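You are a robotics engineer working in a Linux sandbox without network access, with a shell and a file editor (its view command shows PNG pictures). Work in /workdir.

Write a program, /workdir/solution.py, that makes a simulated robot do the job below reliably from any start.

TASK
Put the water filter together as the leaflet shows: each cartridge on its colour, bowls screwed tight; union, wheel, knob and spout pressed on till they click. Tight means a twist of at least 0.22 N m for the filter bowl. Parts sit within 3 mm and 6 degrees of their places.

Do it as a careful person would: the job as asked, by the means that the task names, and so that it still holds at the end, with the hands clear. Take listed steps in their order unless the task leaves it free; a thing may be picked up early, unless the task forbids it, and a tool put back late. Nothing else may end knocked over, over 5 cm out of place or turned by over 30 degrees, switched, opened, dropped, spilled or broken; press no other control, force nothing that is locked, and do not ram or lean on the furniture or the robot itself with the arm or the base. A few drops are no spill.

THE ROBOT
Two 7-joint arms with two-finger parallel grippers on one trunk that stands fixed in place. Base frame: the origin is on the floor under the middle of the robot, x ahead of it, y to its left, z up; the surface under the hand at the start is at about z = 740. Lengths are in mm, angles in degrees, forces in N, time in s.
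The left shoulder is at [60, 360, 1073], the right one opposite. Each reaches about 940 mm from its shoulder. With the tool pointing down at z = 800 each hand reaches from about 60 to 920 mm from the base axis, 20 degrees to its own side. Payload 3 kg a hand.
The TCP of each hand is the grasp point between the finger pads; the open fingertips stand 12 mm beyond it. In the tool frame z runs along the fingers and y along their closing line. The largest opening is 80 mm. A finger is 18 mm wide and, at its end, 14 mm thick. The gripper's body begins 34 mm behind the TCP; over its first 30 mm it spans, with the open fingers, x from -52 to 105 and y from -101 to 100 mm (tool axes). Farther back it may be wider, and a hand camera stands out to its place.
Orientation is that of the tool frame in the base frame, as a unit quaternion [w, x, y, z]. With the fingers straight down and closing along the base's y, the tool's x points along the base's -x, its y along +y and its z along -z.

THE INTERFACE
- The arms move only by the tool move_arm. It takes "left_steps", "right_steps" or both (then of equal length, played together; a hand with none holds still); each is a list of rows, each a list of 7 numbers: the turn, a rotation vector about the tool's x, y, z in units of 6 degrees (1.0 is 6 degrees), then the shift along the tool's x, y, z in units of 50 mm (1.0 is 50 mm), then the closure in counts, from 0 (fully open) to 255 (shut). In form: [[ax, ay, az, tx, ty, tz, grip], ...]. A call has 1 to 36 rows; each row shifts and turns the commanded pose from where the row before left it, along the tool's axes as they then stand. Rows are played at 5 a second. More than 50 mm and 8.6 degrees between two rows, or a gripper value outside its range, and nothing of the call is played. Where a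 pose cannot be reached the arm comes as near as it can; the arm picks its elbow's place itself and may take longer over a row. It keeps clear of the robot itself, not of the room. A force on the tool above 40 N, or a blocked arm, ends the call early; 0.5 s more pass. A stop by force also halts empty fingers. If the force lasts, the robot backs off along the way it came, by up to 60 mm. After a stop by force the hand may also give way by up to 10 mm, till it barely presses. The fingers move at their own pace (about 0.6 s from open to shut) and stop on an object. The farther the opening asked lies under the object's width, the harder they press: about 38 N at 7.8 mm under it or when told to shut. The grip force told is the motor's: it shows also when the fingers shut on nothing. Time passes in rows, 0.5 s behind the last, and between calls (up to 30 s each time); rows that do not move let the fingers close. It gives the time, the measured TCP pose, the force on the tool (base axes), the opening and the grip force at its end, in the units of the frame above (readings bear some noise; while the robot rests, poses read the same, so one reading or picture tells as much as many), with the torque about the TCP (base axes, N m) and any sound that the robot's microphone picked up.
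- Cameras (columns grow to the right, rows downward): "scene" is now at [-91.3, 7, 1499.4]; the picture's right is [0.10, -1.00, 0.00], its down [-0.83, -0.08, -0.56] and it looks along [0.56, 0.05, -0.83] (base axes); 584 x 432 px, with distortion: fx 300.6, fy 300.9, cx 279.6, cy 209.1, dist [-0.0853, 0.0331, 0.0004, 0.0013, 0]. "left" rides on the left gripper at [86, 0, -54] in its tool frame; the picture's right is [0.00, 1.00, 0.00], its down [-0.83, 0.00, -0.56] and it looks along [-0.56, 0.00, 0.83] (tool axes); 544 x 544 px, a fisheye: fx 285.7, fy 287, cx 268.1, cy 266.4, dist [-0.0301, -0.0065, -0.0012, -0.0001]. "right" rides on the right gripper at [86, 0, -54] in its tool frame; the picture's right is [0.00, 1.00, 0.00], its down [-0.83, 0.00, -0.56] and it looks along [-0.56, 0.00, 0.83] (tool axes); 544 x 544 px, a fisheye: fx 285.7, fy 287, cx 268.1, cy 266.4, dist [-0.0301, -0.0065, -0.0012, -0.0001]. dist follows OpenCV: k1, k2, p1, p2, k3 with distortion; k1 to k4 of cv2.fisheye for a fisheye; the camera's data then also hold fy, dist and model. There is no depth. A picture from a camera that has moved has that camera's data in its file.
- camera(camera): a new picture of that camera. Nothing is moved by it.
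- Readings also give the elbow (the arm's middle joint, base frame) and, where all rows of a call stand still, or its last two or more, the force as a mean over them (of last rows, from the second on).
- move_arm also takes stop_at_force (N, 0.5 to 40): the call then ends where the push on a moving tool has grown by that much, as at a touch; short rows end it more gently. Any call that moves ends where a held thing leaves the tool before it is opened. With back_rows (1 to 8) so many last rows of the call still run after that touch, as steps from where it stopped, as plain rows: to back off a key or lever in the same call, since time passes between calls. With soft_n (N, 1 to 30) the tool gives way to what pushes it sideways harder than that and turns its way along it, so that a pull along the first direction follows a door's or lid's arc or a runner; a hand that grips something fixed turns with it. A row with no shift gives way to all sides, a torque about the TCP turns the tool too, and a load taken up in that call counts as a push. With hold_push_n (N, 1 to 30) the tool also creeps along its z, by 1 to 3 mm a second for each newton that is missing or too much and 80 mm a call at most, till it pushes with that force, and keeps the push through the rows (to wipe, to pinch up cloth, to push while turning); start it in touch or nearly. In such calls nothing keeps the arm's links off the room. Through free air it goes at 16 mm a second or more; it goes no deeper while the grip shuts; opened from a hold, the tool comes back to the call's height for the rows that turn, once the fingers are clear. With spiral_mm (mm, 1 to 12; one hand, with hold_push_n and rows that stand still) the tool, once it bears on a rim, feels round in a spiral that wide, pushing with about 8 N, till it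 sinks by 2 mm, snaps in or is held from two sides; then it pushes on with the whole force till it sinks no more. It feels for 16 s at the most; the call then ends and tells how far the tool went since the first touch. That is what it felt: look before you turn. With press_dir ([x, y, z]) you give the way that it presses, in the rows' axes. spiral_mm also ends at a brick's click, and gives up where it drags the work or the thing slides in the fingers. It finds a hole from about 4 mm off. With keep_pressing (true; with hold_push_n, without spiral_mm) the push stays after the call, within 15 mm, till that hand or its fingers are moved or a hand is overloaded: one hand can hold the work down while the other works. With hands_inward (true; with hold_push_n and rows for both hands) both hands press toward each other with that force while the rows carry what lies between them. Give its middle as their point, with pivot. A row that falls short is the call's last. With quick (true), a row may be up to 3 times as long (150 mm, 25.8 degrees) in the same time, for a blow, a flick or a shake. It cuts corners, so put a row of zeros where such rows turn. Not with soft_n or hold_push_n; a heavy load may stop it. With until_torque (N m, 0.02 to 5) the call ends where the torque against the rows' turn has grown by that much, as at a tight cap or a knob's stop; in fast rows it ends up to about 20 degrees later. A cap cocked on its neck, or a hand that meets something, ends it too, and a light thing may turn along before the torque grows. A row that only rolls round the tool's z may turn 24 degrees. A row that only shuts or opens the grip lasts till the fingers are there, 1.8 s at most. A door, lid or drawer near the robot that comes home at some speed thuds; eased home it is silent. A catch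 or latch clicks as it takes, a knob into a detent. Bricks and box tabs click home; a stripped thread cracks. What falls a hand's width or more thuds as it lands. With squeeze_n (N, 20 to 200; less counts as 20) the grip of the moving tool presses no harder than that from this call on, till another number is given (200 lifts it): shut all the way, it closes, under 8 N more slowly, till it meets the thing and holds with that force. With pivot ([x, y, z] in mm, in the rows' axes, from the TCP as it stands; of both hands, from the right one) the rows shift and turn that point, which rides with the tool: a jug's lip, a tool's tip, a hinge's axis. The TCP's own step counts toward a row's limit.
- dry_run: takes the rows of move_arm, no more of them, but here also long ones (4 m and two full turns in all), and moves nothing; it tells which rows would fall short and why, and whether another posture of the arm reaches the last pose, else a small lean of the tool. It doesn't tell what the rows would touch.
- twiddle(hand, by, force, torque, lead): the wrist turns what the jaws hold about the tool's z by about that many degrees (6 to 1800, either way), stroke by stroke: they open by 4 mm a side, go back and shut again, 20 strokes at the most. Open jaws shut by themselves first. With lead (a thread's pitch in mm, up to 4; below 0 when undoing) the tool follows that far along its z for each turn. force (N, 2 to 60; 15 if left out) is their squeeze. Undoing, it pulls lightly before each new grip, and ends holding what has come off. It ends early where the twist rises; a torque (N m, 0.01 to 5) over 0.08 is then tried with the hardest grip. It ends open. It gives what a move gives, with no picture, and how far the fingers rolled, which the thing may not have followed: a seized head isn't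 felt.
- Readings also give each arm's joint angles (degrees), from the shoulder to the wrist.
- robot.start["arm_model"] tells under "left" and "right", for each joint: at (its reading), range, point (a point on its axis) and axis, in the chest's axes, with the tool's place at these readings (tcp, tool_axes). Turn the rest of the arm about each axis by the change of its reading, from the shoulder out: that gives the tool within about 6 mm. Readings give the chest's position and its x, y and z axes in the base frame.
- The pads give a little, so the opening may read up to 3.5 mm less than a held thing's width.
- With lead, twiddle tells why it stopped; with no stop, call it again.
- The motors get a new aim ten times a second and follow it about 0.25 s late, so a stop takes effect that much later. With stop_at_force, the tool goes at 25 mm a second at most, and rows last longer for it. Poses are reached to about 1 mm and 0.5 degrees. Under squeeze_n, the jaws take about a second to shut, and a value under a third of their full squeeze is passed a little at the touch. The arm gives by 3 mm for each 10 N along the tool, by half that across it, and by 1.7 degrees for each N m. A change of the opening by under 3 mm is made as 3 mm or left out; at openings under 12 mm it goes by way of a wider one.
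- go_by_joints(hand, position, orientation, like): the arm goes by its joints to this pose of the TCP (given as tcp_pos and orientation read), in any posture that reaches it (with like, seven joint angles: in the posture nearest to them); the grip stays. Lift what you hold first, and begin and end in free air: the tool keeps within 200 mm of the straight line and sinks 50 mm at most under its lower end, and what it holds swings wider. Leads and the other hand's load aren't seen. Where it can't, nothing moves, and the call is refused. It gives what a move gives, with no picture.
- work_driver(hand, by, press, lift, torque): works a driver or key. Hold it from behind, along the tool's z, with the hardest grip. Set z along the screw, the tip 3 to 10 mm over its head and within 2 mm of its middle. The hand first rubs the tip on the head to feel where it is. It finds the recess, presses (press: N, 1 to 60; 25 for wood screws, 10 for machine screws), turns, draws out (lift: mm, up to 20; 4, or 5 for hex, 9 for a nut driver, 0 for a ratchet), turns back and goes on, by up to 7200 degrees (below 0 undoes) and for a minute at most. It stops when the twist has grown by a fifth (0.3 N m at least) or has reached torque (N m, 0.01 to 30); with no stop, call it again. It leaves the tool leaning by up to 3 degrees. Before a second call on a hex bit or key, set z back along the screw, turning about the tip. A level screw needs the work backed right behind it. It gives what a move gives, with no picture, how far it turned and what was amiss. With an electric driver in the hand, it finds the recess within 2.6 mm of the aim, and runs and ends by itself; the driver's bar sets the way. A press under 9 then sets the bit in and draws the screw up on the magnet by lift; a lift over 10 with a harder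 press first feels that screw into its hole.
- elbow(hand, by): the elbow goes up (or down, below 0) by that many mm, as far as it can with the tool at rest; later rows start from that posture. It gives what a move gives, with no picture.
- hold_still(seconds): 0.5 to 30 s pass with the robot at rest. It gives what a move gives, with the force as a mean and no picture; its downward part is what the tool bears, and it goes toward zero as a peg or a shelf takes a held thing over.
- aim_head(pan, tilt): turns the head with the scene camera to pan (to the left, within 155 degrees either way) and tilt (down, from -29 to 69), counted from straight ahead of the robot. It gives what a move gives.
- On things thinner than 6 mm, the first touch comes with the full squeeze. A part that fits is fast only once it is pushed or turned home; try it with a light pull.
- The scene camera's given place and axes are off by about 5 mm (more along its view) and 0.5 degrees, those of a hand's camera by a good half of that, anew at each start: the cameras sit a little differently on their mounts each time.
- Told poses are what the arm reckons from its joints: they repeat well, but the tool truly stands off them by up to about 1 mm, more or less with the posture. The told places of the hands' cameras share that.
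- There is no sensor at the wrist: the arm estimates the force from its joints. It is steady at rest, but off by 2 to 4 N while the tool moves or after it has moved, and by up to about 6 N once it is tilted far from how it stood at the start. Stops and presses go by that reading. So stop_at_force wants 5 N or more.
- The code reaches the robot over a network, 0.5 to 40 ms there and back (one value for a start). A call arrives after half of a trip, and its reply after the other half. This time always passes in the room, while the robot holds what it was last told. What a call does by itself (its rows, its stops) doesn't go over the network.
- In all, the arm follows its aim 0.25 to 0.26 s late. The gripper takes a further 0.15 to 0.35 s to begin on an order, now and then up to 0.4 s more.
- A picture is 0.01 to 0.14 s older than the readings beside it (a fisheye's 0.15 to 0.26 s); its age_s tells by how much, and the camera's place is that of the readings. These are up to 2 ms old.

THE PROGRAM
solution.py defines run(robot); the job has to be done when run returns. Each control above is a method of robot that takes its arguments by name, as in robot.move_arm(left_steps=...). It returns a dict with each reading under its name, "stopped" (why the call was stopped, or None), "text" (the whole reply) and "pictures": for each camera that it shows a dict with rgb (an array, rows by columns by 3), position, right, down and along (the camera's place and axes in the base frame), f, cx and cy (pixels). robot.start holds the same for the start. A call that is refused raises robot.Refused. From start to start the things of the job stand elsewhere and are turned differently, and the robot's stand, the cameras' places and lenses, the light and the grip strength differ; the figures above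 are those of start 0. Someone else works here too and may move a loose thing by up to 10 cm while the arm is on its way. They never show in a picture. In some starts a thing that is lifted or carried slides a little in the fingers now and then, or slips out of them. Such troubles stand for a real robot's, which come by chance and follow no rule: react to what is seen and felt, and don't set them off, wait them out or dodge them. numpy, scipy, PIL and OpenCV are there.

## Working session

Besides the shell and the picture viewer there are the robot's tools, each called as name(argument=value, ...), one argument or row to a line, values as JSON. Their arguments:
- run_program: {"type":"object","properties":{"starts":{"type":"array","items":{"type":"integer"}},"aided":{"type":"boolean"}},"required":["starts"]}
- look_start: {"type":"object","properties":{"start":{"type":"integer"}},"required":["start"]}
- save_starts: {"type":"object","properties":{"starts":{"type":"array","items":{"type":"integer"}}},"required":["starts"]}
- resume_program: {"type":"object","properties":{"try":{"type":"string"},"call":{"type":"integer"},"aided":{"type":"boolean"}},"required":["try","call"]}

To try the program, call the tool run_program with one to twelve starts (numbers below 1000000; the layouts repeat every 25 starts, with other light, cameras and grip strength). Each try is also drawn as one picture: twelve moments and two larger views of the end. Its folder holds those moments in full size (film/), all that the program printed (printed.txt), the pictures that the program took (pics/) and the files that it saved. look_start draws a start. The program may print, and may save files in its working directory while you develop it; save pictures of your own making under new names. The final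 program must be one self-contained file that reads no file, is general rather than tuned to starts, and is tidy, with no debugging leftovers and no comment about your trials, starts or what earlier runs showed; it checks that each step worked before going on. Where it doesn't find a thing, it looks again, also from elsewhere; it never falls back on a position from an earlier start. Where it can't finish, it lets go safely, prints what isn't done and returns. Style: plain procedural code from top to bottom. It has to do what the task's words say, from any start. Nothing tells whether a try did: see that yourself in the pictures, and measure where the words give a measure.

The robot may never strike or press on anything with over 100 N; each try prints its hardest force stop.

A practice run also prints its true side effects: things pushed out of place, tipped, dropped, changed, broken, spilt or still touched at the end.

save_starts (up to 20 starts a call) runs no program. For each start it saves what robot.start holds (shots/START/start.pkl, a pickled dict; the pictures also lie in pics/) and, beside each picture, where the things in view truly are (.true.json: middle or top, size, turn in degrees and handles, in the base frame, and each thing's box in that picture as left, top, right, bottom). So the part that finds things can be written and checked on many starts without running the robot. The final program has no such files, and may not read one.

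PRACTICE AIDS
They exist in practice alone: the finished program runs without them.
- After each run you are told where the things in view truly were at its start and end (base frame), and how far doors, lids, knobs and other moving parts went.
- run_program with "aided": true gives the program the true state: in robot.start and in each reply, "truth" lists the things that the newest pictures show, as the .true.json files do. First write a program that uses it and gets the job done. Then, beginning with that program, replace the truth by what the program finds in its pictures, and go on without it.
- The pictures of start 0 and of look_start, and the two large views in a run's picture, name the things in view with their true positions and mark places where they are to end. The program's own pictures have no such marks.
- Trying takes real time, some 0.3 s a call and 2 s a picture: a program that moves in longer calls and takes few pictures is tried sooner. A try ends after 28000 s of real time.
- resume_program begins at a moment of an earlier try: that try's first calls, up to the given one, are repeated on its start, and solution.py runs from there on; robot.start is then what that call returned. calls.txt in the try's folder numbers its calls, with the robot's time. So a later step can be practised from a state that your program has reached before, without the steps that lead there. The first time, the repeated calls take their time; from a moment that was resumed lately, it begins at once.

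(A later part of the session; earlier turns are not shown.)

```bash
cd /workdir && cat src/05_debug.py src/10_geometry.py src/20_shapes.py src/30_kit.py
```

```text
import os, time, pickle  #DEBUG
from PIL import Image  #DEBUG
DEBUG = {"n": 0, "t0": time.time()}  #DEBUG
TRUE_KIND = {'bowl seal':'seal','sediment cartridge':'cream','carbon cartridge':'black','mineral cartridge':'orange','centring disc':'disc','filter bowl':'bowl','inlet strainer':'strainer','hose union':'union','month wheel':'wheel','flow knob':'knob','filter base':'base'}  #DEBUG
def note(*a):  #DEBUG
    with open("log.txt", "a") as f: print(*[np.round(x, 1) if isinstance(x, (np.ndarray, float, np.floating)) else x for x in a], file=f)  #DEBUG
def check(cell, t):  #DEBUG
    m = middle_of(t); s = f"r{t.get('rating', 0):.2f}"; c = [x for x in cell["reading"].get("truth", []) if TRUE_KIND.get(x["name"], x["name"].split()[-1]) == t["kind"]]  #DEBUG
    if not c: return s + f" {m.round().astype(int).tolist()} t{tilt_of(t['pose']):.0f}"  #DEBUG
    x = min(c, key=lambda x: np.linalg.norm(m - x["centre"]))  #DEBUG
    return s + f" d{np.linalg.norm(m - x['centre']):.1f} t{tilt_of(t['pose']):.0f}/{x['tilt']}" + (f" y{wrap(heading(t['pose'][:3, 0]) - x['yaw']):.0f}" if t["kind"] in TURNED else "")  #DEBUG
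def snap(views, things, tag, size=220):  #DEBUG
    ims = []  #DEBUG
    for v in views:  #DEBUG
        t = things[0]; c = project(v, middle_of(t)[None])[0]; r = min(260, (SHAPES[t["kind"]]["radius"] + 14) * 290 / np.linalg.norm(v["pose"][:3, 3] - middle_of(t))); k = size / 2 / r  #DEBUG
        im = cv2.warpAffine(v["rgb"], np.array([[k, 0, (r - c[0]) * k], [0, k, (r - c[1]) * k]]), (size, size), flags=cv2.INTER_AREA)  #DEBUG
        for u in things:  #DEBUG
            for p in seen_edges(SHAPES[u["kind"]], u["pose"], v, bodies(o for o in things if o is not u))[1][::2]: cv2.circle(im, tuple(int(x) for x in np.round((p - c + r) * k * 16)), 12, (0, 255, 255), -1, cv2.LINE_AA, 4)  #DEBUG
        cv2.putText(im, f"{DEBUG['n']} {tag} {things[0]['kind']}", (2, 10), 0, .38, (255, 255, 0), 1); ims.append(im)  #DEBUG
    Image.fromarray(np.hstack(ims)).save(f"s{DEBUG['n']:03d}_{tag}_{things[0]['kind']}.jpg", quality=90); DEBUG["n"] += 1  #DEBUG
import itertools

import cv2
import numpy as np
from scipy import ndimage
from scipy.optimize import least_squares
from scipy.spatial import cKDTree
from scipy.spatial.transform import Rotation

# ---------------------------------------------------------------------------
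# Geometry. A pose is a 4 x 4 matrix; lengths are in mm, angles in degrees.
# ---------------------------------------------------------------------------

X, Y, Z = np.eye(3)
DOWN = np.diag([-1.0, 1.0, -1.0])
RANDOM = np.random.default_rng(0)


def unit(v):
    v = np.asarray(v, float)
    return v / (np.linalg.norm(v, axis=-1, keepdims=True) + 1e-12)


def turn(vector):
    return Rotation.from_rotvec(np.asarray(vector, float), degrees=True).as_matrix()


def turn_vector(rotation):
    return Rotation.from_matrix(rotation).as_rotvec(degrees=True)


def angle_between(a, b):
    return np.degrees(np.arccos(np.clip(unit(a) @ unit(b), -1, 1)))


def turn_onto(a, b):
    """The shortest rotation that takes direction a to direction b."""
    axis = np.cross(a, b)
    if np.linalg.norm(axis) < 1e-9:
        axis = np.cross(a, [0.3, 0.5, 0.8])
    return turn(unit(axis) * angle_between(a, b))


def heading(v):
    return np.degrees(np.arctan2(v[1], v[0]))


def wrap(angle):
    return (angle + 180) % 360 - 180


def pose_of(place=(0, 0, 0), rotation=np.eye(3)):
    pose = np.eye(4)
    pose[:3, :3], pose[:3, 3] = rotation, place
    return pose


def inverse(pose):
    return pose_of(-pose[:3, :3].T @ pose[:3, 3], pose[:3, :3].T)


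def apply(pose, points):
    return np.asarray(points, float) @ pose[:3, :3].T + pose[:3, 3]


def shifted(pose, by):
    return pose_of(pose[:3, 3] + by, pose[:3, :3])


def nudged(pose, twist, about):
    """The pose shifted by twist[:3] and turned by twist[3:] about a point."""
    rotation = turn(twist[3:])
    return pose_of(about + twist[:3] + rotation @ (pose[:3, 3] - about), rotation @ pose[:3, :3])


def grid(*axes):
    return np.stack(np.meshgrid(*axes, indexing="ij"), -1)


# ---------------------------------------------------------------------------
# Shapes: turned profiles and boxes, each face with a paint.
# ---------------------------------------------------------------------------

PAINTS = ["white", "red", "green", "blue", "orange", "cream", "black", "grey", "metal", "mat", "wood", "glass"]
PAINT = {name: k for k, name in enumerate(PAINTS)}


def lathe(paint, profile, at=(0, 0, 0), axis=Z):
    """Faces of a profile of (radius, height[, paint from here on]) points, walked with the solid on the left."""
    faces = []
    for a, b in zip(profile, profile[1:]):
        paint = a[2] if len(a) > 2 else paint
        faces.append([*at, *unit(axis), a[0], a[1], b[0], b[1], PAINT[paint]])
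    return faces


def pipe(paint, path, radius):
    return [lathe(paint, [(radius, 0), (radius, np.linalg.norm(b - a))], a, b - a) for a, b in zip(path, path[1:])]


def face_normal(face):
    return unit([face[9] - face[7], face[6] - face[8]])


def ring_of(face, radius, spacing, least):
    """Unit vectors all round a face's axis."""
    count = max(least, int(2 * np.pi * radius / spacing))
    angles = (np.arange(count) + 0.5) * 2 * np.pi / count
    across = turn_onto(Z, face[3:6])
    return np.outer(np.cos(angles), across[:, 0]) + np.outer(np.sin(angles), across[:, 1])


def make_shape(lathes, boxes=(), spacing=2.5):
    """Gathers what seeing and planning need: faces, boxes, rim points, flank points and points on the skin."""
    rims, flanks, skin = [], [], []
    for faces in map(np.array, lathes):
        closed = np.allclose(faces[0, 6:8], faces[-1, 8:10])
        for a, b in zip(faces, np.roll(faces, -1, 0) if closed else faces[1:]):
            na, nb, out = face_normal(a), face_normal(b), ring_of(a, a[8], spacing, 14)
            convex = na[0] * nb[1] - na[1] * nb[0] > 0
            crease = a[10] != b[10] or (convex and na @ nb < 0.88)
            if a[8] > 0 and (crease or convex):
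                rims.append(np.column_stack([a[:3] + a[9] * a[3:6] + a[8] * out, np.cross(a[3:6], out),
                                             na[0] * out + na[1] * a[3:6], nb[0] * out + nb[1] * a[3:6],
                                             np.full(len(out), crease)]))
        for face in faces:
            normal, length = face_normal(face), np.linalg.norm(face[8:10] - face[6:8])
            count = max(1, round(length / spacing))
            for k in range(count):
                radius, height = face[6:8] + (face[8:10] - face[6:8]) * (k + 0.5) / count
                if normal[0] > 0.9 and length > 2:
                    flanks.append([*face[:6], radius, height, *normal])
                out = ring_of(face, radius, 1.6 * spacing, 5)
                skin.append(np.column_stack([face[:3] + height * face[3:6] + radius * out,
                                             normal[0] * out + normal[1] * face[3:6], np.full(len(out), face[10])]))
    for low, high, paint in boxes:
        for normal in (X, Y, Z, -X, -Y):
            start, stop = np.where(normal > 0, high, low), np.where(normal < 0, low, high)
            side = grid(*[np.linspace(a, b, int(np.ceil((b - a) / 7)) + 1) for a, b in zip(start, stop)])
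            skin.append(np.array([[*point, *normal, PAINT[paint]] for point in side.reshape(-1, 3)]))
    skin = np.vstack(skin)
    middle = (skin[:, :3].min(0) + skin[:, :3].max(0)) / 2
    return {"faces": np.array(sum(lathes, [])).reshape(-1, 11), "boxes": list(boxes), "skin": skin,
            "rims": np.vstack(rims + [np.zeros((0, 13))]), "flanks": np.array(flanks).reshape(-1, 10),
            "middle": middle, "radius": np.linalg.norm(skin[:, :3] - middle, axis=1).max() + 2}


def cast(shape, eye, rays):
    """Distance to, and paint of, the first opaque face along each ray; all in the shape's own frame."""
    faces = shape["faces"][shape["faces"][:, 10] != PAINT["glass"]]
    offset, axis = eye - faces[:, :3], faces[:, 3:6]
    r0, z0, r1, z1 = faces[:, 6:10].T
    height, climb, outward = (offset * axis).sum(1), rays @ axis.T, rays @ offset.T
    flat = np.abs(z1 - z0) < 1e-6
    slope = (r1 - r0) / np.where(flat, 1, z1 - z0)
    radius = r0 + slope * (height - z0)
    a, b, c = 1 - climb ** 2, outward - height * climb, (offset ** 2).sum(1) - height ** 2
    with np.errstate(all="ignore"):
        t = (z0 - height) / climb
        reached = a * t * t + 2 * b * t + c
        best = np.where(flat & (t > 0) & ((reached - r0 ** 2) * (reached - r1 ** 2) <= 0), t, np.inf)
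        a, b, c = a - (slope * climb) ** 2, b - radius * slope * climb, c - radius ** 2
        root = np.sqrt(b * b - a * c)
        for t in ((-b - root) / a, (-b + root) / a):
            z = height + t * climb
            best = np.where(~flat & (t > 0) & ((z - z0) * (z - z1) <= 0) & (t < best), t, best)
        paints = list(faces[:, 10])
        for low, high, paint in shape["boxes"]:
            t0, t1 = (low - eye) / rays, (high - eye) / rays
            near, far = np.minimum(t0, t1).max(1), np.maximum(t0, t1).min(1)
            best = np.column_stack([best, np.where((near < far) & (near > 0), near, np.inf)])
            paints.append(PAINT[paint])
    distance = best.min(1)
    return distance, np.where(np.isfinite(distance), np.array(paints, int)[best.argmin(1)], -1)


def cast_all(things, eye, rays):
    """The same for several (shape, pose) pairs, in the base frame."""
    distance, paint = np.full(len(rays), np.inf), np.full(len(rays), -1)
    for shape, pose in things:
        near = np.flatnonzero(np.linalg.norm(np.cross(rays, apply(pose, shape["middle"]) - eye), axis=1) < shape["radius"])
        if len(near):
            d, p = cast(shape, apply(inverse(pose), eye), rays[near] @ pose[:3, :3])
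            first = d < distance[near]
            distance[near[first]], paint[near[first]] = d[first], p[first]
    return distance, paint


def outline(shape, eye):
    """Points and tangents of the edges that a shape shows to an eye, in its own frame."""
    rims, flanks = shape["rims"], shape["flanks"]
    first, second = (((eye - rims[:, :3]) * rims[:, k:k + 3]).sum(1) > 0 for k in (6, 9))
    rims = rims[(first != second) | (first & (rims[:, 12] > 0))]
    origin, axis, (radius, height, outward, upward) = flanks[:, :3], flanks[:, 3:6], flanks[:, 6:].T
    eye_height = ((eye - origin) * axis).sum(1)
    toward = eye - origin - eye_height[:, None] * axis
    cosine = (radius * outward - upward * (eye_height - height)) / (np.linalg.norm(toward, axis=1) * outward + 1e-9)
    shown = np.abs(cosine) < 0.9
    points, tangents = [rims[:, :3]], [rims[:, 3:6]]
    for side in (-1, 1):
        sine = side * np.sqrt(np.clip(1 - cosine ** 2, 0, 1))
        out = cosine[:, None] * unit(toward) + sine[:, None] * np.cross(axis, unit(toward))
        points.append((origin + height[:, None] * axis + radius[:, None] * out)[shown])
        tangents.append((outward[:, None] * axis - upward[:, None] * out)[shown])
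    return np.vstack(points), np.vstack(tangents)


# ---------------------------------------------------------------------------
# The kit. Each part stands along its z, with its origin under its middle.
# ---------------------------------------------------------------------------

TABLE = 740.0
TRAY_TOP = TABLE + 8
PLATE = 35.2
NECKS = [(-92, 30), (0, 30), (92, 30)]
INLET, WHEEL_PIN, KNOB_PIN, SOCKET = (-123.9, -42), (-46, -42), (46, -42), (123.9, -42)
CARTRIDGES = ["cream", "black", "orange"]
TRAY = (320, 240)
FIXTURES = [("holder", -125, -60)] + [(kind, x, y) for kind, y in (("pedestal", -72), ("holder", 6)) for x in (-55, 30, 115)]
KEYED = ("union", "spout")

# The leaflet's steps in their order: what goes where on the base.
STEPS = [{"name": name, "kind": kind, "seat": pose_of([*spot, height])} for name, kind, spot, height in [
    *((f"seal {k + 1}", "seal", neck, PLATE) for k, neck in enumerate(NECKS)),
    *((f"{paint} cartridge", paint, neck, PLATE) for paint, neck in zip(CARTRIDGES, NECKS)),
    *((f"disc {k + 1}", "disc", neck, PLATE + 72.6) for k, neck in enumerate(NECKS)),
    *((f"bowl {k + 1}", "bowl", neck, 40) for k, neck in enumerate(NECKS)),
    ("strainer", "strainer", INLET, PLATE), ("union", "union", INLET, 46.3),
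    ("wheel", "wheel", WHEEL_PIN, 41.3), ("knob", "knob", KNOB_PIN, 41.3), ("spout", "spout", SOCKET, 40)]]

# How far above its seat a part meets what takes it, and how far above its seat it is let go at the most.
ENTRIES = {"seal": (18, 18), **{paint: (25.5, 4) for paint in CARTRIDGES}, "disc": (12.5, 4), "bowl": (13.5, 9),
           "strainer": (22, 12), "union": (11, 7), "wheel": (10.5, 6), "knob": (10.5, 6), "spout": (20, 10)}


def box(low, high, paint):
    return np.array(low, float), np.array(high, float), paint


def base_shape():
    flush, lathes = PLATE + 0.1, []
    for (x, y), paint in zip(NECKS, CARTRIDGES):
        lathes.append(lathe("white", [(24.35, PLATE), (24.35, 53.2), (20.4, 53.2), (20.4, flush, paint), (6, flush),
                                      (6, 58), (3.4, 60.6), (0, 60.6)], (x, y, 0)))
        lathes.append(lathe("white", [(7, flush), (5.8, flush, paint), (0, flush)], (x - 8, y - 40, 0)))
    lathes.append(lathe("white", [(18, PLATE), (16.7, PLATE, "red"), (16.7, 46.6), (12.95, 46.6, "white"), (12.95, 57.2),
                                  (7.3, 57.2), (7.3, PLATE)], (*INLET, 0)))
    for pin, paint in ((WHEEL_PIN, "green"), (KNOB_PIN, "blue")):
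        lathes.append(lathe("white", [(12, PLATE), (10.85, PLATE, paint), (10.85, 40.85), (3.85, 40.85, "grey"),
                                      (3.85, 51.7), (0, 51.7)], (*pin, 0)))
    lathes.append(lathe("metal", [(11.6, PLATE), (11.6, 60), (6.85, 60), (6.85, PLATE)], (*SOCKET, 0)))
    return make_shape(lathes, [box((-150, -70, 0), (150, 70, PLATE - 0.1), "white")])


def cap(paint, radius, height, chamfer):
    return lathe(paint, [(0, 0), (radius, 0), (radius, height - 0.7 * chamfer), (radius - 1.2 * chamfer, height), (0, height)])


def cartridge_shape(paint):
    return make_shape([lathe(paint, [(7.5, 0), (18.5, 0), (18.5, 1.4, "white"), (18.5, 7.4, paint), (18.5, 77.6, "white"),
                                     (18.5, 83.6, paint), (18.5, 85), (7.5, 85), (7.5, 0)])])


def spout_shape():
    rise = [(0, -29.5 + 29.5 * np.cos(a), 95.5 + 29.5 * np.sin(a)) for a in np.radians(np.arange(0, 91, 15))]
    fall = [(0, -47 + 15 * np.cos(a), 110 + 15 * np.sin(a)) for a in np.radians(np.arange(90, 181, 22.5))]
    foot = lathe("metal", [(0, 0), (4.7, 0), (4.7, 20.5), (9, 20.5), (9, 39.8), (4.9, 39.8)])
    mouth = lathe("metal", [(4.9, 0), (4.9, 17.5), (0, 17.5)], fall[-1], -Z)
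    return make_shape([foot, mouth] + pipe("metal", np.array([(0, 0, 39.8), *rise, *fall]), 4.9))


def fixture(kind, x=0, y=0):
    profile = [(28, 0), (28, 8), (22.6, 8), (22.6, 10.7), (0, 10.7)] if kind == "pedestal" else [(10.3, 0), (10.3, 13), (6.6, 13), (6.6, 0)]
    return lathe("mat", profile, (x, y, 0))


def leaflet_shape():
    corners = np.array([(6, -210, 0), (306, -210, 0), (306, 210, 0), (6, 210, 0), (6, -210, 0)], float)
    return make_shape(pipe("white", corners, 0.2), [box((0, -210, -1), (306, 210, 0), "white")], spacing=6)


SHAPES = {
    "base": base_shape(),
    "leaflet": leaflet_shape(),
    "holder": make_shape([fixture("holder")]),
    "pedestal": make_shape([fixture("pedestal")]),
    "fixtures": make_shape([fixture(*entry) for entry in FIXTURES]),
    "seal": make_shape([lathe("black", [(25.2, 0), (29.1, 0), (29.1, 4.9), (25.2, 4.9), (25.2, 0)])]),
    **{paint: cartridge_shape(paint) for paint in CARTRIDGES},
    "disc": make_shape([lathe("grey", [(0, 0), (6, 0), (6, 12.4), (20.9, 12.4), (20.9, 20.8), (18.8, 22), (0, 22)])]),
    "bowl": make_shape([lathe("blue", [(25.6, 0), (28.4, 0), (28.4, 18), (25.6, 18), (25.6, 0)]),
                        lathe("glass", [(28.5, 18), (28.5, 93)]),
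                        lathe("blue", [(0, 93), (28.4, 93), (28.4, 98.5), (17.2, 98.5), (17.2, 114.4), (0, 114.4)])]),
    "strainer": make_shape([lathe("metal", [(0, 0), (6.6, 0), (6.6, 31.8), (7.1, 31.8), (7.1, 33), (0, 33)])]),
    "union": make_shape([cap("red", 16.9, 31.5, 2.8),
                         lathe("red", [(5.4, 16), (5.4, 26), (4.4, 34), (0, 34)], (0, 0, 23), -X)]),
    "wheel": make_shape([cap("green", 15.9, 17, 1.5)]),
    "knob": make_shape([cap("blue", 12.6, 23.5, 1.5)]),
    "spout": spout_shape(),
}


def hand_boxes(width):
    """The gripper in its tool frame: fingers first, then body, connector, camera and wrist."""
    half = width / 2
    fingers = [box((-9, half, -6), (9, half + 14, 12), "black"), box((-10.5, half + 5, -14), (10.5, half + 20, -6), "white"),
               box((-10.5, half + 10, -35), (10.5, half + 27, -14), "white")]
    fingers += [box((low[0], -high[1], low[2]), (high[0], -low[1], high[2]), paint) for low, high, paint in fingers]
    return fingers + [box((-20, -102, -60), (20, 102, -34), "white"), box((-27, -102, -115), (27, 102, -60), "white"),
                      box((-54, -18, -80), (-20, 18, -43), "black"), box((70, -18, -84), (109, 18, -47), "black"),
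                      box((27, -8, -100), (80, 8, -68), "black"), box((-46, -46, -270), (46, 46, -100), "white"),
                      box((-85, -85, -162), (0, 0, -116), "white")]
```

```bash
cd /workdir && cat src/40_camera.py src/45_find.py
```

```text
# ---------------------------------------------------------------------------
# Pictures, and fitting a shape to the edges in them.
# ---------------------------------------------------------------------------

def lens_radius(view, angle):
    k, s = view["dist"], angle * angle
    return angle * (1 + s * (k[0] + s * (k[1] + s * (k[2] + s * k[3]))))


def project(view, points):
    x, y, z = np.moveaxis(apply(inverse(view["pose"]), points), -1, 0)
    radius = np.hypot(x, y) + 1e-9
    scale = lens_radius(view, np.minimum(np.arctan2(radius, z), 1.5)) / radius
    return np.stack([x * scale * view["f"] + view["cx"], y * scale * view["fy"] + view["cy"]], -1)


def rays_through(view, pixels):
    flat = (pixels - [view["cx"], view["cy"]]) / [view["f"], view["fy"]]
    angles = np.linspace(0, 1.5, 200)
    angle = np.interp(np.linalg.norm(flat, axis=1), lens_radius(view, angles), angles)
    return np.column_stack([unit(flat) * np.sin(angle)[:, None], np.cos(angle)]) @ view["pose"][:3, :3].T


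def lookup(image, pixels):
    """The image's values at (column, row) places, interpolated; zero outside it. Bytes count from 0 to 1."""
    flat = np.asarray(pixels, np.float32).reshape(-1, 2)
    padded = np.zeros((len(flat) // 1024 + 1, 1024, 2), np.float32)
    padded.reshape(-1, 2)[:len(flat)] = flat
    values = cv2.remap(image, padded, None, cv2.INTER_LINEAR) / np.float32(255 if image.dtype == np.uint8 else 1)
    return values.reshape(-1, *image.shape[2:])[:len(flat)].reshape(*np.shape(pixels)[:-1], *image.shape[2:])


def make_view(picture, tool, width):
    """A hand camera's picture with its pose, the part that shows the room, and its edges.

    The edges are directions as doubled angles, with a length that saturates at 1."""
    axes = Rotation.from_matrix(np.column_stack([picture["right"], picture["down"], picture["along"]])).as_matrix()
    view = {**picture, "told": pose_of(picture["position"], axes)}
    view["pose"] = view["told"]
    view["gripper"] = ({"faces": np.zeros((0, 11)), "boxes": hand_boxes(width)[:7], "middle": np.zeros(3), "radius": 1e4}, tool)
    height, breadth = picture["rgb"].shape[:2]
    pixels = grid(np.arange(1.5, height, 4), np.arange(1.5, breadth, 4))[..., ::-1]
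    hidden = np.isfinite(cast_all([view["gripper"]], view["told"][:3, 3], rays_through(view, pixels.reshape(-1, 2)))[0])
    within = np.linalg.norm(pixels - [view["cx"], view["cy"]], axis=2) < view["f"]
    within[[0, -1]] = within[:, [0, -1]] = False
    for name, mask in (("within", within), ("clear", within & ~ndimage.binary_dilation(hidden.reshape(within.shape), iterations=3))):
        view[name] = cv2.resize(np.uint8(255 * mask), (breadth, height), interpolation=cv2.INTER_NEAREST)
    image = cv2.GaussianBlur(picture["rgb"].astype(np.float32), (0, 0), 1.0)
    gx, gy = (cv2.Scharr(image, -1, dx, 1 - dx) / 32 for dx in (1, 0))
    xx, xy, yy = (gx * gx).sum(2), (gx * gy).sum(2), (gy * gy).sum(2)
    view["image"], view["faint"] = image, 2.0 + 0.025 * image.mean(2)
    view["edges"] = np.dstack([xx - yy, 2 * xy]) / (xx + yy + 2 * view["faint"] ** 2)[..., None]
    return view


def seen_edges(shape, pose, view, others):
    """Those edge points of a shape that nothing hides in a view: place, pixel and the pixel's normal."""
    eye = view["pose"][:3, 3]
    points, tangents = outline(shape, apply(inverse(pose), eye))
    points, tangents = apply(pose, points), tangents @ pose[:3, :3].T
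    pixels = project(view, points)
    along = project(view, points + 0.1 * tangents) - pixels
    normals = unit(along)[:, ::-1] * [1, -1]
    reach = np.linalg.norm(points - eye, axis=1)
    shown = (lookup(view["within"], pixels) > 0.99) & (np.linalg.norm(along, axis=1) * reach > 0.03 * view["f"])
    sideways = unit(np.cross(tangents, points - eye)) * 0.15
    free = [cast_all([(shape, pose), view["gripper"], *others], eye, unit(points + side * sideways - eye))[0] > reach - 1.5 for side in (-1, 1)]
    shown &= free[0] | free[1]
    return points[shown], pixels[shown], normals[shown]


def pixel_motion(view, points, about, freedom):
    """How far the points' pixels move for one unit of each freedom (rows of shift and turn)."""
    moves = freedom[:, None, :3] + np.cross(np.radians(freedom[:, None, 3:]), points - about)
    return (project(view, points + 0.01 * moves) - project(view, points)) * 100


def nearest_edges(view, pixels, normals, reach):
    """How far along each normal the picture's edge lies, and how clear it is (0 to 1)."""
    steps = np.arange(-reach - 2, reach + 2.01, 0.5)
    across, along = pixels[:, None] + steps[:, None] * normals[:, None], normals[:, None, ::-1] * [1, -1]
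    profile = sum(lookup(view["image"], across + k * along) for k in (-1.3, 0, 1.3)) / 3
    steps, strength = steps[2:-2], np.linalg.norm(profile[:, 4:] - profile[:, :-4], axis=2) / 2
    left, middle, right = strength[:, :-2], strength[:, 1:-1], strength[:, 2:]
    clearness = middle ** 2 / (middle ** 2 + 2 * lookup(view["faint"], pixels)[:, None] ** 2)
    rating = np.where((middle >= left) & (middle > right), clearness * np.exp(-0.5 * (steps[1:-1] / reach * 1.5) ** 2), 0)
    pick = np.arange(len(pixels)), rating.argmax(1)
    between = 0.25 * (left - right)[pick] / np.minimum((left - 2 * middle + right)[pick], -1e-6)
    found = rating[pick] > 0
    return np.where(found, steps[1:-1][pick[1]] + between, 0), np.where(found, clearness[pick], 0)


def search_pose(shape, pose, views, freedom, others):
    """Tries many poses within about two units of each freedom and keeps the one that lies best on edges."""
    about, groups = apply(pose, shape["middle"]), []
    for view in views:
        points, pixels, normals = seen_edges(shape, pose, view, others)
        keep = RANDOM.permutation(len(points))[:max(60, 300 // len(views))]
        doubled = np.column_stack([normals[:, 0] ** 2 - normals[:, 1] ** 2, 2 * normals[:, 0] * normals[:, 1]])
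        groups.append((view["edges"], pixels[keep], doubled[keep], pixel_motion(view, points[keep], about, freedom)))
    total = sum(len(group[1]) for group in groups) + 1e-9
    best = np.zeros((1, len(freedom)))
    for spread, count in ((1.0, 1000), (0.4, 500), (0.2, 400), (0.08, 300)):
        tries = np.vstack([best, best[RANDOM.integers(len(best), size=count)] + RANDOM.normal(0, spread, (count, len(freedom)))])
        score = sum((lookup(edges, pixels + np.tensordot(tries, motion, 1)) * doubled).sum((1, 2))
                    for edges, pixels, doubled, motion in groups) / total - 0.004 * (tries ** 2).sum(1)
        best = tries[np.argsort(-score)[:int(16 * spread) + 3]]
    return nudged(pose, best[0] @ freedom, about)


def refine_pose(shape, pose, views, freedom, others=()):
    """Draws the shape's edges onto the nearest ones in the pictures; gives the pose and the share that matched."""
    gone, matched = np.zeros(len(freedom)), 0.0
    for reach in (2.5, 2.0, 1.5, 1.5):
        about, rows = apply(pose, shape["middle"]), []
        for view in views:
            points, pixels, normals = seen_edges(shape, pose, view, others)
            if len(points):
                motion = (pixel_motion(view, points, about, freedom) * normals).sum(2).T
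                rows.append(np.column_stack([motion, *nearest_edges(view, pixels, normals, reach)]))
        if sum(map(len, rows)) < 12:
            return pose, 0.0
        rows = np.vstack(rows)
        motion, gap, clearness, step = rows[:, :-2], rows[:, -2], rows[:, -1], np.zeros(len(freedom))
        for _ in range(5):
            weight = clearness / (1 + ((gap - motion @ step) / (0.4 * reach)) ** 2) ** 2
            step = np.linalg.solve((motion.T * weight) @ motion + 2 * np.eye(len(step)), (motion.T * weight) @ gap - 2 * gone)
        gone += step
        pose = nudged(pose, step @ freedom, about)
        matched = np.mean(clearness * (np.abs(gap - motion @ step) < 1.0))
    return pose, matched


def fit_pose(shape, pose, views, freedom, others=()):
    return refine_pose(shape, search_pose(shape, pose, views, freedom, others), views, freedom, others)


def freedoms(shift=(0, 0, 0), tilt=(0, 0, 0), axes=np.eye(3)):
    """Rows of shift and turn along the given axes, each as large as the doubt in that direction."""
    rows = [[*(size * axis), 0, 0, 0] for size, axis in zip(shift, axes.T) if size]
    return np.array(rows + [[0, 0, 0, *(size * axis)] for size, axis in zip(tilt, axes.T) if size])


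def calibrate(views, base):
    """How a camera truly sits on its hand, and where the base stands, from several views of the base."""
    shape, doubt = SHAPES["base"], np.array([2.5, 2.5, 4, 0.3, 0.3, 0.3, 20, 20, 0.7, 0.1, 0.1, 3])
    alone = [fit_pose(shape, base, [view], freedoms((3, 3, 3), (0.5, 0.5, 1)))[0] for view in views]

    def placed(x):
        mount = pose_of(x[:3], turn(x[3:6]))
        return mount, nudged(base, x[6:], base[:3, 3]), [{**view, "pose": view["told"] @ mount} for view in views]

    def misfit(x, sightings):
        _, pose, moved = placed(x)
        gaps = [((project(view, apply(pose, points)) - pixels) * normals).sum(1)
                for view, (points, pixels, normals) in zip(moved, sightings)]
        return np.concatenate([np.arcsinh(3 * np.concatenate(gaps)) / 3, x / doubt])

    x = np.zeros(12)
    for reach in (0, 2.5, 1.5, 1.5):
        _, pose, moved = placed(x)
        sightings = []
        for view, own in zip(moved if reach else views, [pose] * len(views) if reach else alone):
            points, pixels, normals = seen_edges(shape, own, view, ())
            gap, clearness = nearest_edges(view, pixels, normals, max(reach, 1.5))
            sightings.append((apply(inverse(own), points), pixels + gap[:, None] * normals, normals * clearness[:, None]))
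        x = least_squares(misfit, x, args=(sightings,)).x
    return placed(x)[:2]


# ---------------------------------------------------------------------------
# Finding things: by their paint first, then by their edges.
# ---------------------------------------------------------------------------

# From log colours: green to red, warm to cool, dark to bright. A tint is counted from the table's wood and has a spread.
TINT_AXES = np.float32([(1, -1.55, 0.55), (0, -1, 1), (1 / 3, 1 / 3, 1 / 3)])
TINTS = {
    "white": (0.0, 0.19, 0.2, 0.04, 0.06, 0.4),
    "red": (0.82, 0.03, -0.7, 0.25, 0.13, 0.7),
    "green": (-0.85, -0.23, -0.5, 0.25, 0.14, 0.7),
    "blue": (-0.18, 0.70, -0.7, 0.17, 0.18, 0.7),
    "orange": (0.07, -0.63, -0.7, 0.11, 0.18, 0.7),
    "cream": (-0.10, -0.09, -0.2, 0.04, 0.10, 0.55),
    "black": (-0.12, 0.10, -1.4, 0.15, 0.13, 0.3),
    "grey": (-0.015, 0.25, -0.35, 0.035, 0.05, 0.35),
    "metal": (-0.02, 0.17, -0.3, 0.07, 0.07, 0.55),
    "mat": (-0.235, 0.09, -0.25, 0.04, 0.06, 0.45),
    "wood": (0.0, -0.02, -0.1, 0.02, 0.08, 0.4),
}
WOOD_BY_WHITE = (-0.015, -0.23, 0.06)
TURNED = {"base": 3, "leaflet": 2, "union": 8, "spout": 4}
REST_TILTS = {"leaflet": (-60,), "disc": (0, 37, 180), "bowl": (90, 0), "strainer": (0, 90), "union": (0, 20, 45, 90),
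              "spout": (0, 90), "wheel": (0, 20, 90), "knob": (0, 20, 90), **{paint: (0, 90) for paint in CARTRIDGES}}
REST_HEIGHTS = {"base": (TABLE,), "leaflet": (TABLE,), "seal": (TRAY_TOP + 8, TRAY_TOP, TABLE)}
CONVINCING, DOUBTFUL = 0.4, 0.25
PITCH = 2.0
FLOOR_PLAN = grid(np.arange(0, 1200, PITCH), np.arange(-900, 1000, PITCH), [TABLE])[:, :, 0]


def add_paints(view):
    """Adds, for each paint, how sure each pixel is to be of it and not of the table or a tray."""
    logs = np.log(cv2.GaussianBlur(view["rgb"].astype(np.float32), (0, 0), 0.8) + 4)
    tint = logs @ TINT_AXES.T
    palm = project(view, apply(view["gripper"][1], grid([20], np.arange(-30, 31, 5), [-42, -46, -50]).reshape(-1, 3)))
    table = project(view, FLOOR_PLAN[::3, ::3].reshape(-1, 3))
    sample, wood = lookup(tint, table[lookup(view["clear"], table) > 0.99]), lookup(tint, palm).mean(0) + WOOD_BY_WHITE
    for spread in (0.03, 0.02, 0.02, 0.02):
        weight = np.exp(-0.5 * (((sample - wood) / [spread, 0.06, 0.4]) ** 2).sum(1))
        wood = (weight @ sample + 20 * wood) / (weight.sum() + 20)
    tint -= np.float32(wood)
    thin_dark = cv2.morphologyEx(tint[..., 2], cv2.MORPH_BLACKHAT, np.ones((9, 9), np.uint8))
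    tint[..., 2] = np.maximum(tint[..., 2] - np.maximum(thin_dark - 0.15, 0), -1.4)
    like = {name: np.exp(-0.5 * (((tint - np.float32(t[:3])) / np.float32(t[3:])) ** 2).sum(2)) for name, t in TINTS.items()}
    ground = {"wood": 2 * like["wood"], "mat": 2 * like["mat"]}
    sure = {name: value / (value + sum(v for key, v in ground.items() if key != name) + 0.05) for name, value in like.items()}
    sparkle = (cv2.GaussianBlur(logs ** 2, (0, 0), 1.3) - cv2.GaussianBlur(logs, (0, 0), 1.3) ** 2).mean(2).clip(0)
    sure["metal"] = np.maximum(sure["metal"], sparkle / (sparkle + 0.008))
    view["paints"] = {PAINT[name]: np.uint8(255 * value) for name, value in sure.items()}


def bodies(things):
    return [(SHAPES[thing["kind"]], thing["pose"]) for thing in things]


def among(thing, things):
    return any(thing is other for other in things)


def middle_of(thing):
    return apply(thing["pose"], SHAPES[thing["kind"]]["middle"])


def hull_in(view, points):
    return cv2.convexHull(project(view, points).round().astype(np.int32))


def uncovered(view, things, table):
    """The part of a picture that lies over the table and shows neither the gripper nor one of these things."""
    mask = cv2.fillConvexPoly(np.zeros_like(view["clear"]), hull_in(view, table), 1) * view["clear"]
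    for shape, pose in bodies(things):
        hull = hull_in(view, apply(pose, shape["skin"][:, :3]))
        cv2.polylines(cv2.fillConvexPoly(mask, hull, 0), [hull], True, 0, 3)
    return mask


def paint_volume(views, masks, paints, points):
    """For each paint, how much of it the pictures show in line with each point."""
    totals, weights = {paint: 0 for paint in paints}, 0.3 / 400 ** 2
    for view, mask in zip(views, masks):
        pixels = project(view, points)
        weight = lookup(mask, pixels) / ((points - view["pose"][:3, 3]) ** 2).sum(-1).astype(np.float32)
        weights = weights + weight
        for paint in paints:
            totals[paint] = totals[paint] + weight * lookup(view["paints"][paint], pixels)
    return {paint: (total / weights) ** 2 for paint, total in totals.items()}


def rest_poses(kind, step):
    """The ways in which a thing may rest, each with its middle over the origin."""
    shape, poses = SHAPES[kind], []
    for tilt in REST_TILTS.get(kind, (0,)):
        level = tilt % 180 == 0
        count = 1 if level and kind not in TURNED else int(np.clip(3 * shape["radius"] / step, 12, 72))
        yaws = range(-45, 46, 3) if kind == "leaflet" else np.arange(count) * 360 / count
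        spins = [0] if level else {"union": range(0, 360, 45), "spout": (0, 180)}.get(kind, [0])
        for yaw, spin in itertools.product(yaws, spins):
            rotation = turn(Z * yaw) @ turn(Y * tilt) @ turn(Z * spin)
            lowest = (shape["skin"][:, :3] @ rotation[2]).min()
            poses += [pose_of([*-(rotation @ shape["middle"])[:2], height - lowest], rotation)
                      for height in REST_HEIGHTS.get(kind, (TABLE, TRAY_TOP))]
    return poses


def template(shape, gap):
    """Points on a shape that should show their paint, and points a gap beside it that should not."""
    skin, inside = RANDOM.permutation(shape["skin"][shape["skin"][:, 6] != PAINT["glass"]]), []
    paints, counts = np.unique(skin[:, 6], return_counts=True)
    for paint, share in zip(paints, counts ** 0.5 / (counts ** 0.5).sum()):
        own = skin[skin[:, 6] == paint][:int(80 * share) + 1]
        inside += [[*(point[:3] - point[3:6]), paint, share / len(own)] for point in own]
    beside = skin[skin[:, 6] == paints[counts.argmax()]]
    beside[:, :3] += gap * beside[:, 3:6]
    return np.array(inside), beside[cKDTree(skin[:, :3]).query(beside[:, :3])[0] > 0.85 * gap]


def paint_scores(kind, views, masks, centre, reach, step):
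    """Rest poses, a grid of places, and how well the paint agrees with each pose at each place."""
    shape, poses = SHAPES[kind], rest_poses(kind, step)
    gap = 6 + shape["radius"] / 12
    inside, beside = template(shape, gap)
    rim = int((1.1 * shape["radius"] + 6) / step) + 2
    top = max(apply(pose, beside[:, :3])[:, 2].max() for pose in poses)
    xs, ys = (middle + step * np.arange(-(half // step) - rim, half // step + rim + 1) for middle, half in zip(centre, reach))
    volume = paint_volume(views, masks, set(inside[:, 3]), np.moveaxis(grid(xs, ys, np.arange(TABLE, top + step, step)), 2, 0))
    places = grid(xs[rim:-rim], ys[rim:-rim])
    scores = np.zeros((len(poses), *places.shape[:2]), np.float32)
    for score, pose in zip(scores, poses):
        footprint = cKDTree(apply(pose, shape["skin"][:, :3])[:, :2])
        level = beside[footprint.query(apply(pose, beside[:, :3])[:, :2], distance_upper_bound=gap)[0] > 0.45 * gap][:50]
        marks = np.vstack([inside, np.column_stack([level[:, :3], level[:, 6], np.full(len(level), -0.7 / len(level))])])
        cells = np.round((apply(pose, marks[:, :3]) - TABLE * Z) / step + [rim, rim, 0]).astype(int).clip(0)
        for (i, j, k), (paint, weight) in zip(cells, marks[:, 3:]):
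            score += np.float32(weight) * volume[paint][k, i:i + score.shape[0], j:j + score.shape[1]]
    return poses, places, scores


def best_views(views, thing, count):
    """Near views that show a thing well, from different sides."""
    points = apply(thing["pose"], SHAPES[thing["kind"]]["skin"][::10, :3])
    toward = np.array([view["pose"][:3, 3] for view in views]) - middle_of(thing)
    worth = np.array([lookup(view["clear"], project(view, points)).mean() for view in views]) ** 2 / np.linalg.norm(toward, axis=1)
    chosen = []
    while len(chosen) < count and worth.max() > 0:
        chosen.append(worth.argmax())
        worth *= np.minimum(1, 0.5 + angle_between(toward, toward[chosen[-1]]) / 60)
        worth[chosen] = 0
    return [views[k] for k in chosen]


def paint_match(shape, pose, views, others):
    """The share of a shape's visible skin that shows its paint."""
    skin = RANDOM.permutation(shape["skin"][shape["skin"][:, 6] != PAINT["glass"]])[:300]
    points, normals, found = apply(pose, skin[:, :3]), skin[:, 3:6] @ pose[:3, :3].T, []
    for view in views:
        eye = view["pose"][:3, 3]
        rays, pixels = unit(points - eye), project(view, points)
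        shown = ((rays * normals).sum(1) < -0.35) & (lookup(view["within"], pixels) > 0.99)
        shown &= cast_all([(shape, pose), view["gripper"], *others], eye, rays)[0] > np.linalg.norm(points - eye, axis=1) - 2
        found += [lookup(view["paints"][paint], pixels[shown & (skin[:, 6] == paint)]) for paint in set(skin[shown, 6])]
    return np.concatenate(found).mean() if found else 0.0


def doubts(kind, pose, scale=1.0):
    """The ways in which a resting thing may be off a guessed pose."""
    radius, spin = SHAPES[kind]["radius"], TURNED.get(kind, 0)
    if kind in ("base", "leaflet"):
        return scale * freedoms((radius / 40, radius / 40, 0.5), (0, 0, spin))
    tilt = min(7, 150 / radius) / (3 if abs(pose[2, 2]) > 0.99 else 1)
    return scale * np.vstack([freedoms((2, 2, 1)), freedoms(tilt=(tilt, tilt, spin), axes=pose[:3, :3]).reshape(-1, 6)])


def settle(thing, views, things, scale=1.0):
    """The thing drawn onto the edges in the pictures, with a rating from 0 to 1 of how well they show it."""
    kind, shape, views = thing["kind"], SHAPES[thing["kind"]], best_views(views, thing, 4)
    others = bodies(other for other in things if other is not thing)
    if not views:
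        return {**thing, "rating": 0.0}
    pose, matched = fit_pose(shape, thing["pose"], views, doubts(kind, thing["pose"], scale), others)
    painted = paint_match(shape, pose, views, others)
    return {**thing, "pose": pose, "rating": matched * painted ** 0.5, "matched": matched, "painted": painted}


def tilt_of(pose):
    return angle_between(pose[:3, 2], Z)


def merit(thing):
    """A thing's rating, less where its pose is an odd one to rest in."""
    lowest = apply(thing["pose"], SHAPES[thing["kind"]]["skin"][:, :3])[:, 2].min()
    hovering = np.abs(lowest - REST_HEIGHTS.get(thing["kind"], (TABLE, TRAY_TOP))).min()
    askew = abs((tilt_of(thing["pose"]) + 45) % 90 - 45)
    return thing["rating"] * (1 - 0.04 * np.clip(hovering - 1.5, 0, 5) - 0.01 * np.clip(askew - 2, 0, 8))


def identify(kind, views, masks, things, place, step):
    """The best rated pose of a thing that lies at about this place."""
    poses, places, scores = paint_scores(kind, views, masks, place, (4 * step, 4 * step), step)
    radius, guesses, tilts = SHAPES[kind]["radius"], [], []
    for k in np.argsort(-scores.max((1, 2))):
        pose = shifted(poses[k], [*places.reshape(-1, 2)[scores[k].argmax()], 0])
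        ends = apply(pose, np.diag([radius * (kind in TURNED), 0, radius]))
        if all(np.abs(ends - other).max() > 6 for _, other in guesses) and tilts.count(round(tilt_of(pose))) < 2 + (kind in TURNED):
            guesses.append((pose, ends))
            tilts.append(round(tilt_of(pose)))
    best = max((settle({"kind": kind, "pose": pose}, views, things) for pose, _ in guesses), key=merit)
    for scale in (2.5, 2.5, 1) if best["rating"] > 0.15 else ():
        best = max(best, settle(best, views, things, scale), key=merit)
    return best


def search(kind, views, things, table, centre, reach, count=1):
    """The best rated things of a kind within reach (x, y) of a place, apart from the things known."""
    radius = SHAPES[kind]["radius"]
    masks, step = [uncovered(view, things, table) for view in views], max(5, radius // 22)
    _, places, scores = paint_scores(kind, views, masks, centre, reach, step)
    best = scores.max(0)
    peaks = np.argwhere((best == ndimage.maximum_filter(best, 5)) & (best > max(0.3 * best.max(), 0.01)))
    found = []
    for rank, peak in enumerate(sorted(map(tuple, peaks), key=lambda peak: -best[peak])[:20]):
        thing = {**identify(kind, views, masks, things, places[peak], step / 2), "score": best[peak]}
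        rivals = [other for other in found if np.linalg.norm(middle_of(thing) - middle_of(other)) < 0.7 * radius]
        if all(thing["rating"] > other["rating"] for other in rivals):
            found = [other for other in found if not among(other, rivals)] + [thing]
        if rank >= count + 1 and sum(other["rating"] > CONVINCING for other in found) >= count:
            break
    return sorted(found, key=lambda thing: -thing["rating"])


def ground_paints(views, things, table):
    """How much wood and how much tray the pictures show all over the floor plan."""
    masks = [uncovered(view, things, table) for view in views]
    return [paint_volume(views, masks, [PAINT[paint]], FLOOR_PLAN + (height - TABLE) * Z)[PAINT[paint]]
            for paint, height in (("wood", TABLE), ("mat", TRAY_TOP))]


def find_trays(mat):
    """The poses of the trays, from a plan of their paint."""
    patches, _ = ndimage.label(ndimage.binary_opening(mat > 0.3, iterations=2))
    sizes, trays = np.bincount(patches.ravel()), []
    for patch in np.flatnonzero(sizes * PITCH ** 2 > 0.4 * TRAY[0] * TRAY[1])[1:]:
        middle, (length, breadth), angle = cv2.minAreaRect(FLOOR_PLAN[patches == patch][:, :2].astype(np.float32))
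        trays.append(pose_of([*middle, TRAY_TOP], turn(Z * (angle + 90 * (length < breadth)))))
    return trays


def find_fixtures(views, things, trays):
    """The pedestals and holders, which one of the trays bears."""
    fits = []
    for tray, yaw in itertools.product(trays, (0, 180)):
        guess = tray @ pose_of(rotation=turn(Z * yaw))
        fits.append(fit_pose(SHAPES["fixtures"], guess, best_views(views, {"kind": "fixtures", "pose": guess}, 5),
                             freedoms((2, 2, 0), (0, 0, 0.6)), bodies(things)))
    rack = max(fits, key=lambda fit: fit[1])[0] if fits else None
    return [{"kind": kind, "pose": rack @ pose_of([x, y, 0])} for kind, x, y in FIXTURES if fits]


def find_table(views):
    """Points along the table's edge."""
    points = grid(np.arange(50, 1300, 8), np.arange(-1200, 1200, 8), [TABLE])[:, :, 0]
    volume = paint_volume(views, [view["clear"] for view in views], [PAINT["wood"], PAINT["mat"]], points)
    top = sum(volume.values())
    patches, _ = ndimage.label(ndimage.binary_opening(ndimage.uniform_filter(top, 3) > 0.15, iterations=4))
    inner = (patches > 0) & (np.bincount(patches.ravel())[patches] > 1000) & ndimage.binary_opening(top > 0.3, iterations=2)
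    corners = cv2.convexHull(points[inner][:, :2].astype(np.float32))[:, 0]
    edge = np.linspace(corners, np.roll(corners, 1, 0), 30).reshape(-1, 2)
    return np.column_stack([edge, np.full(len(edge), TABLE)])
```

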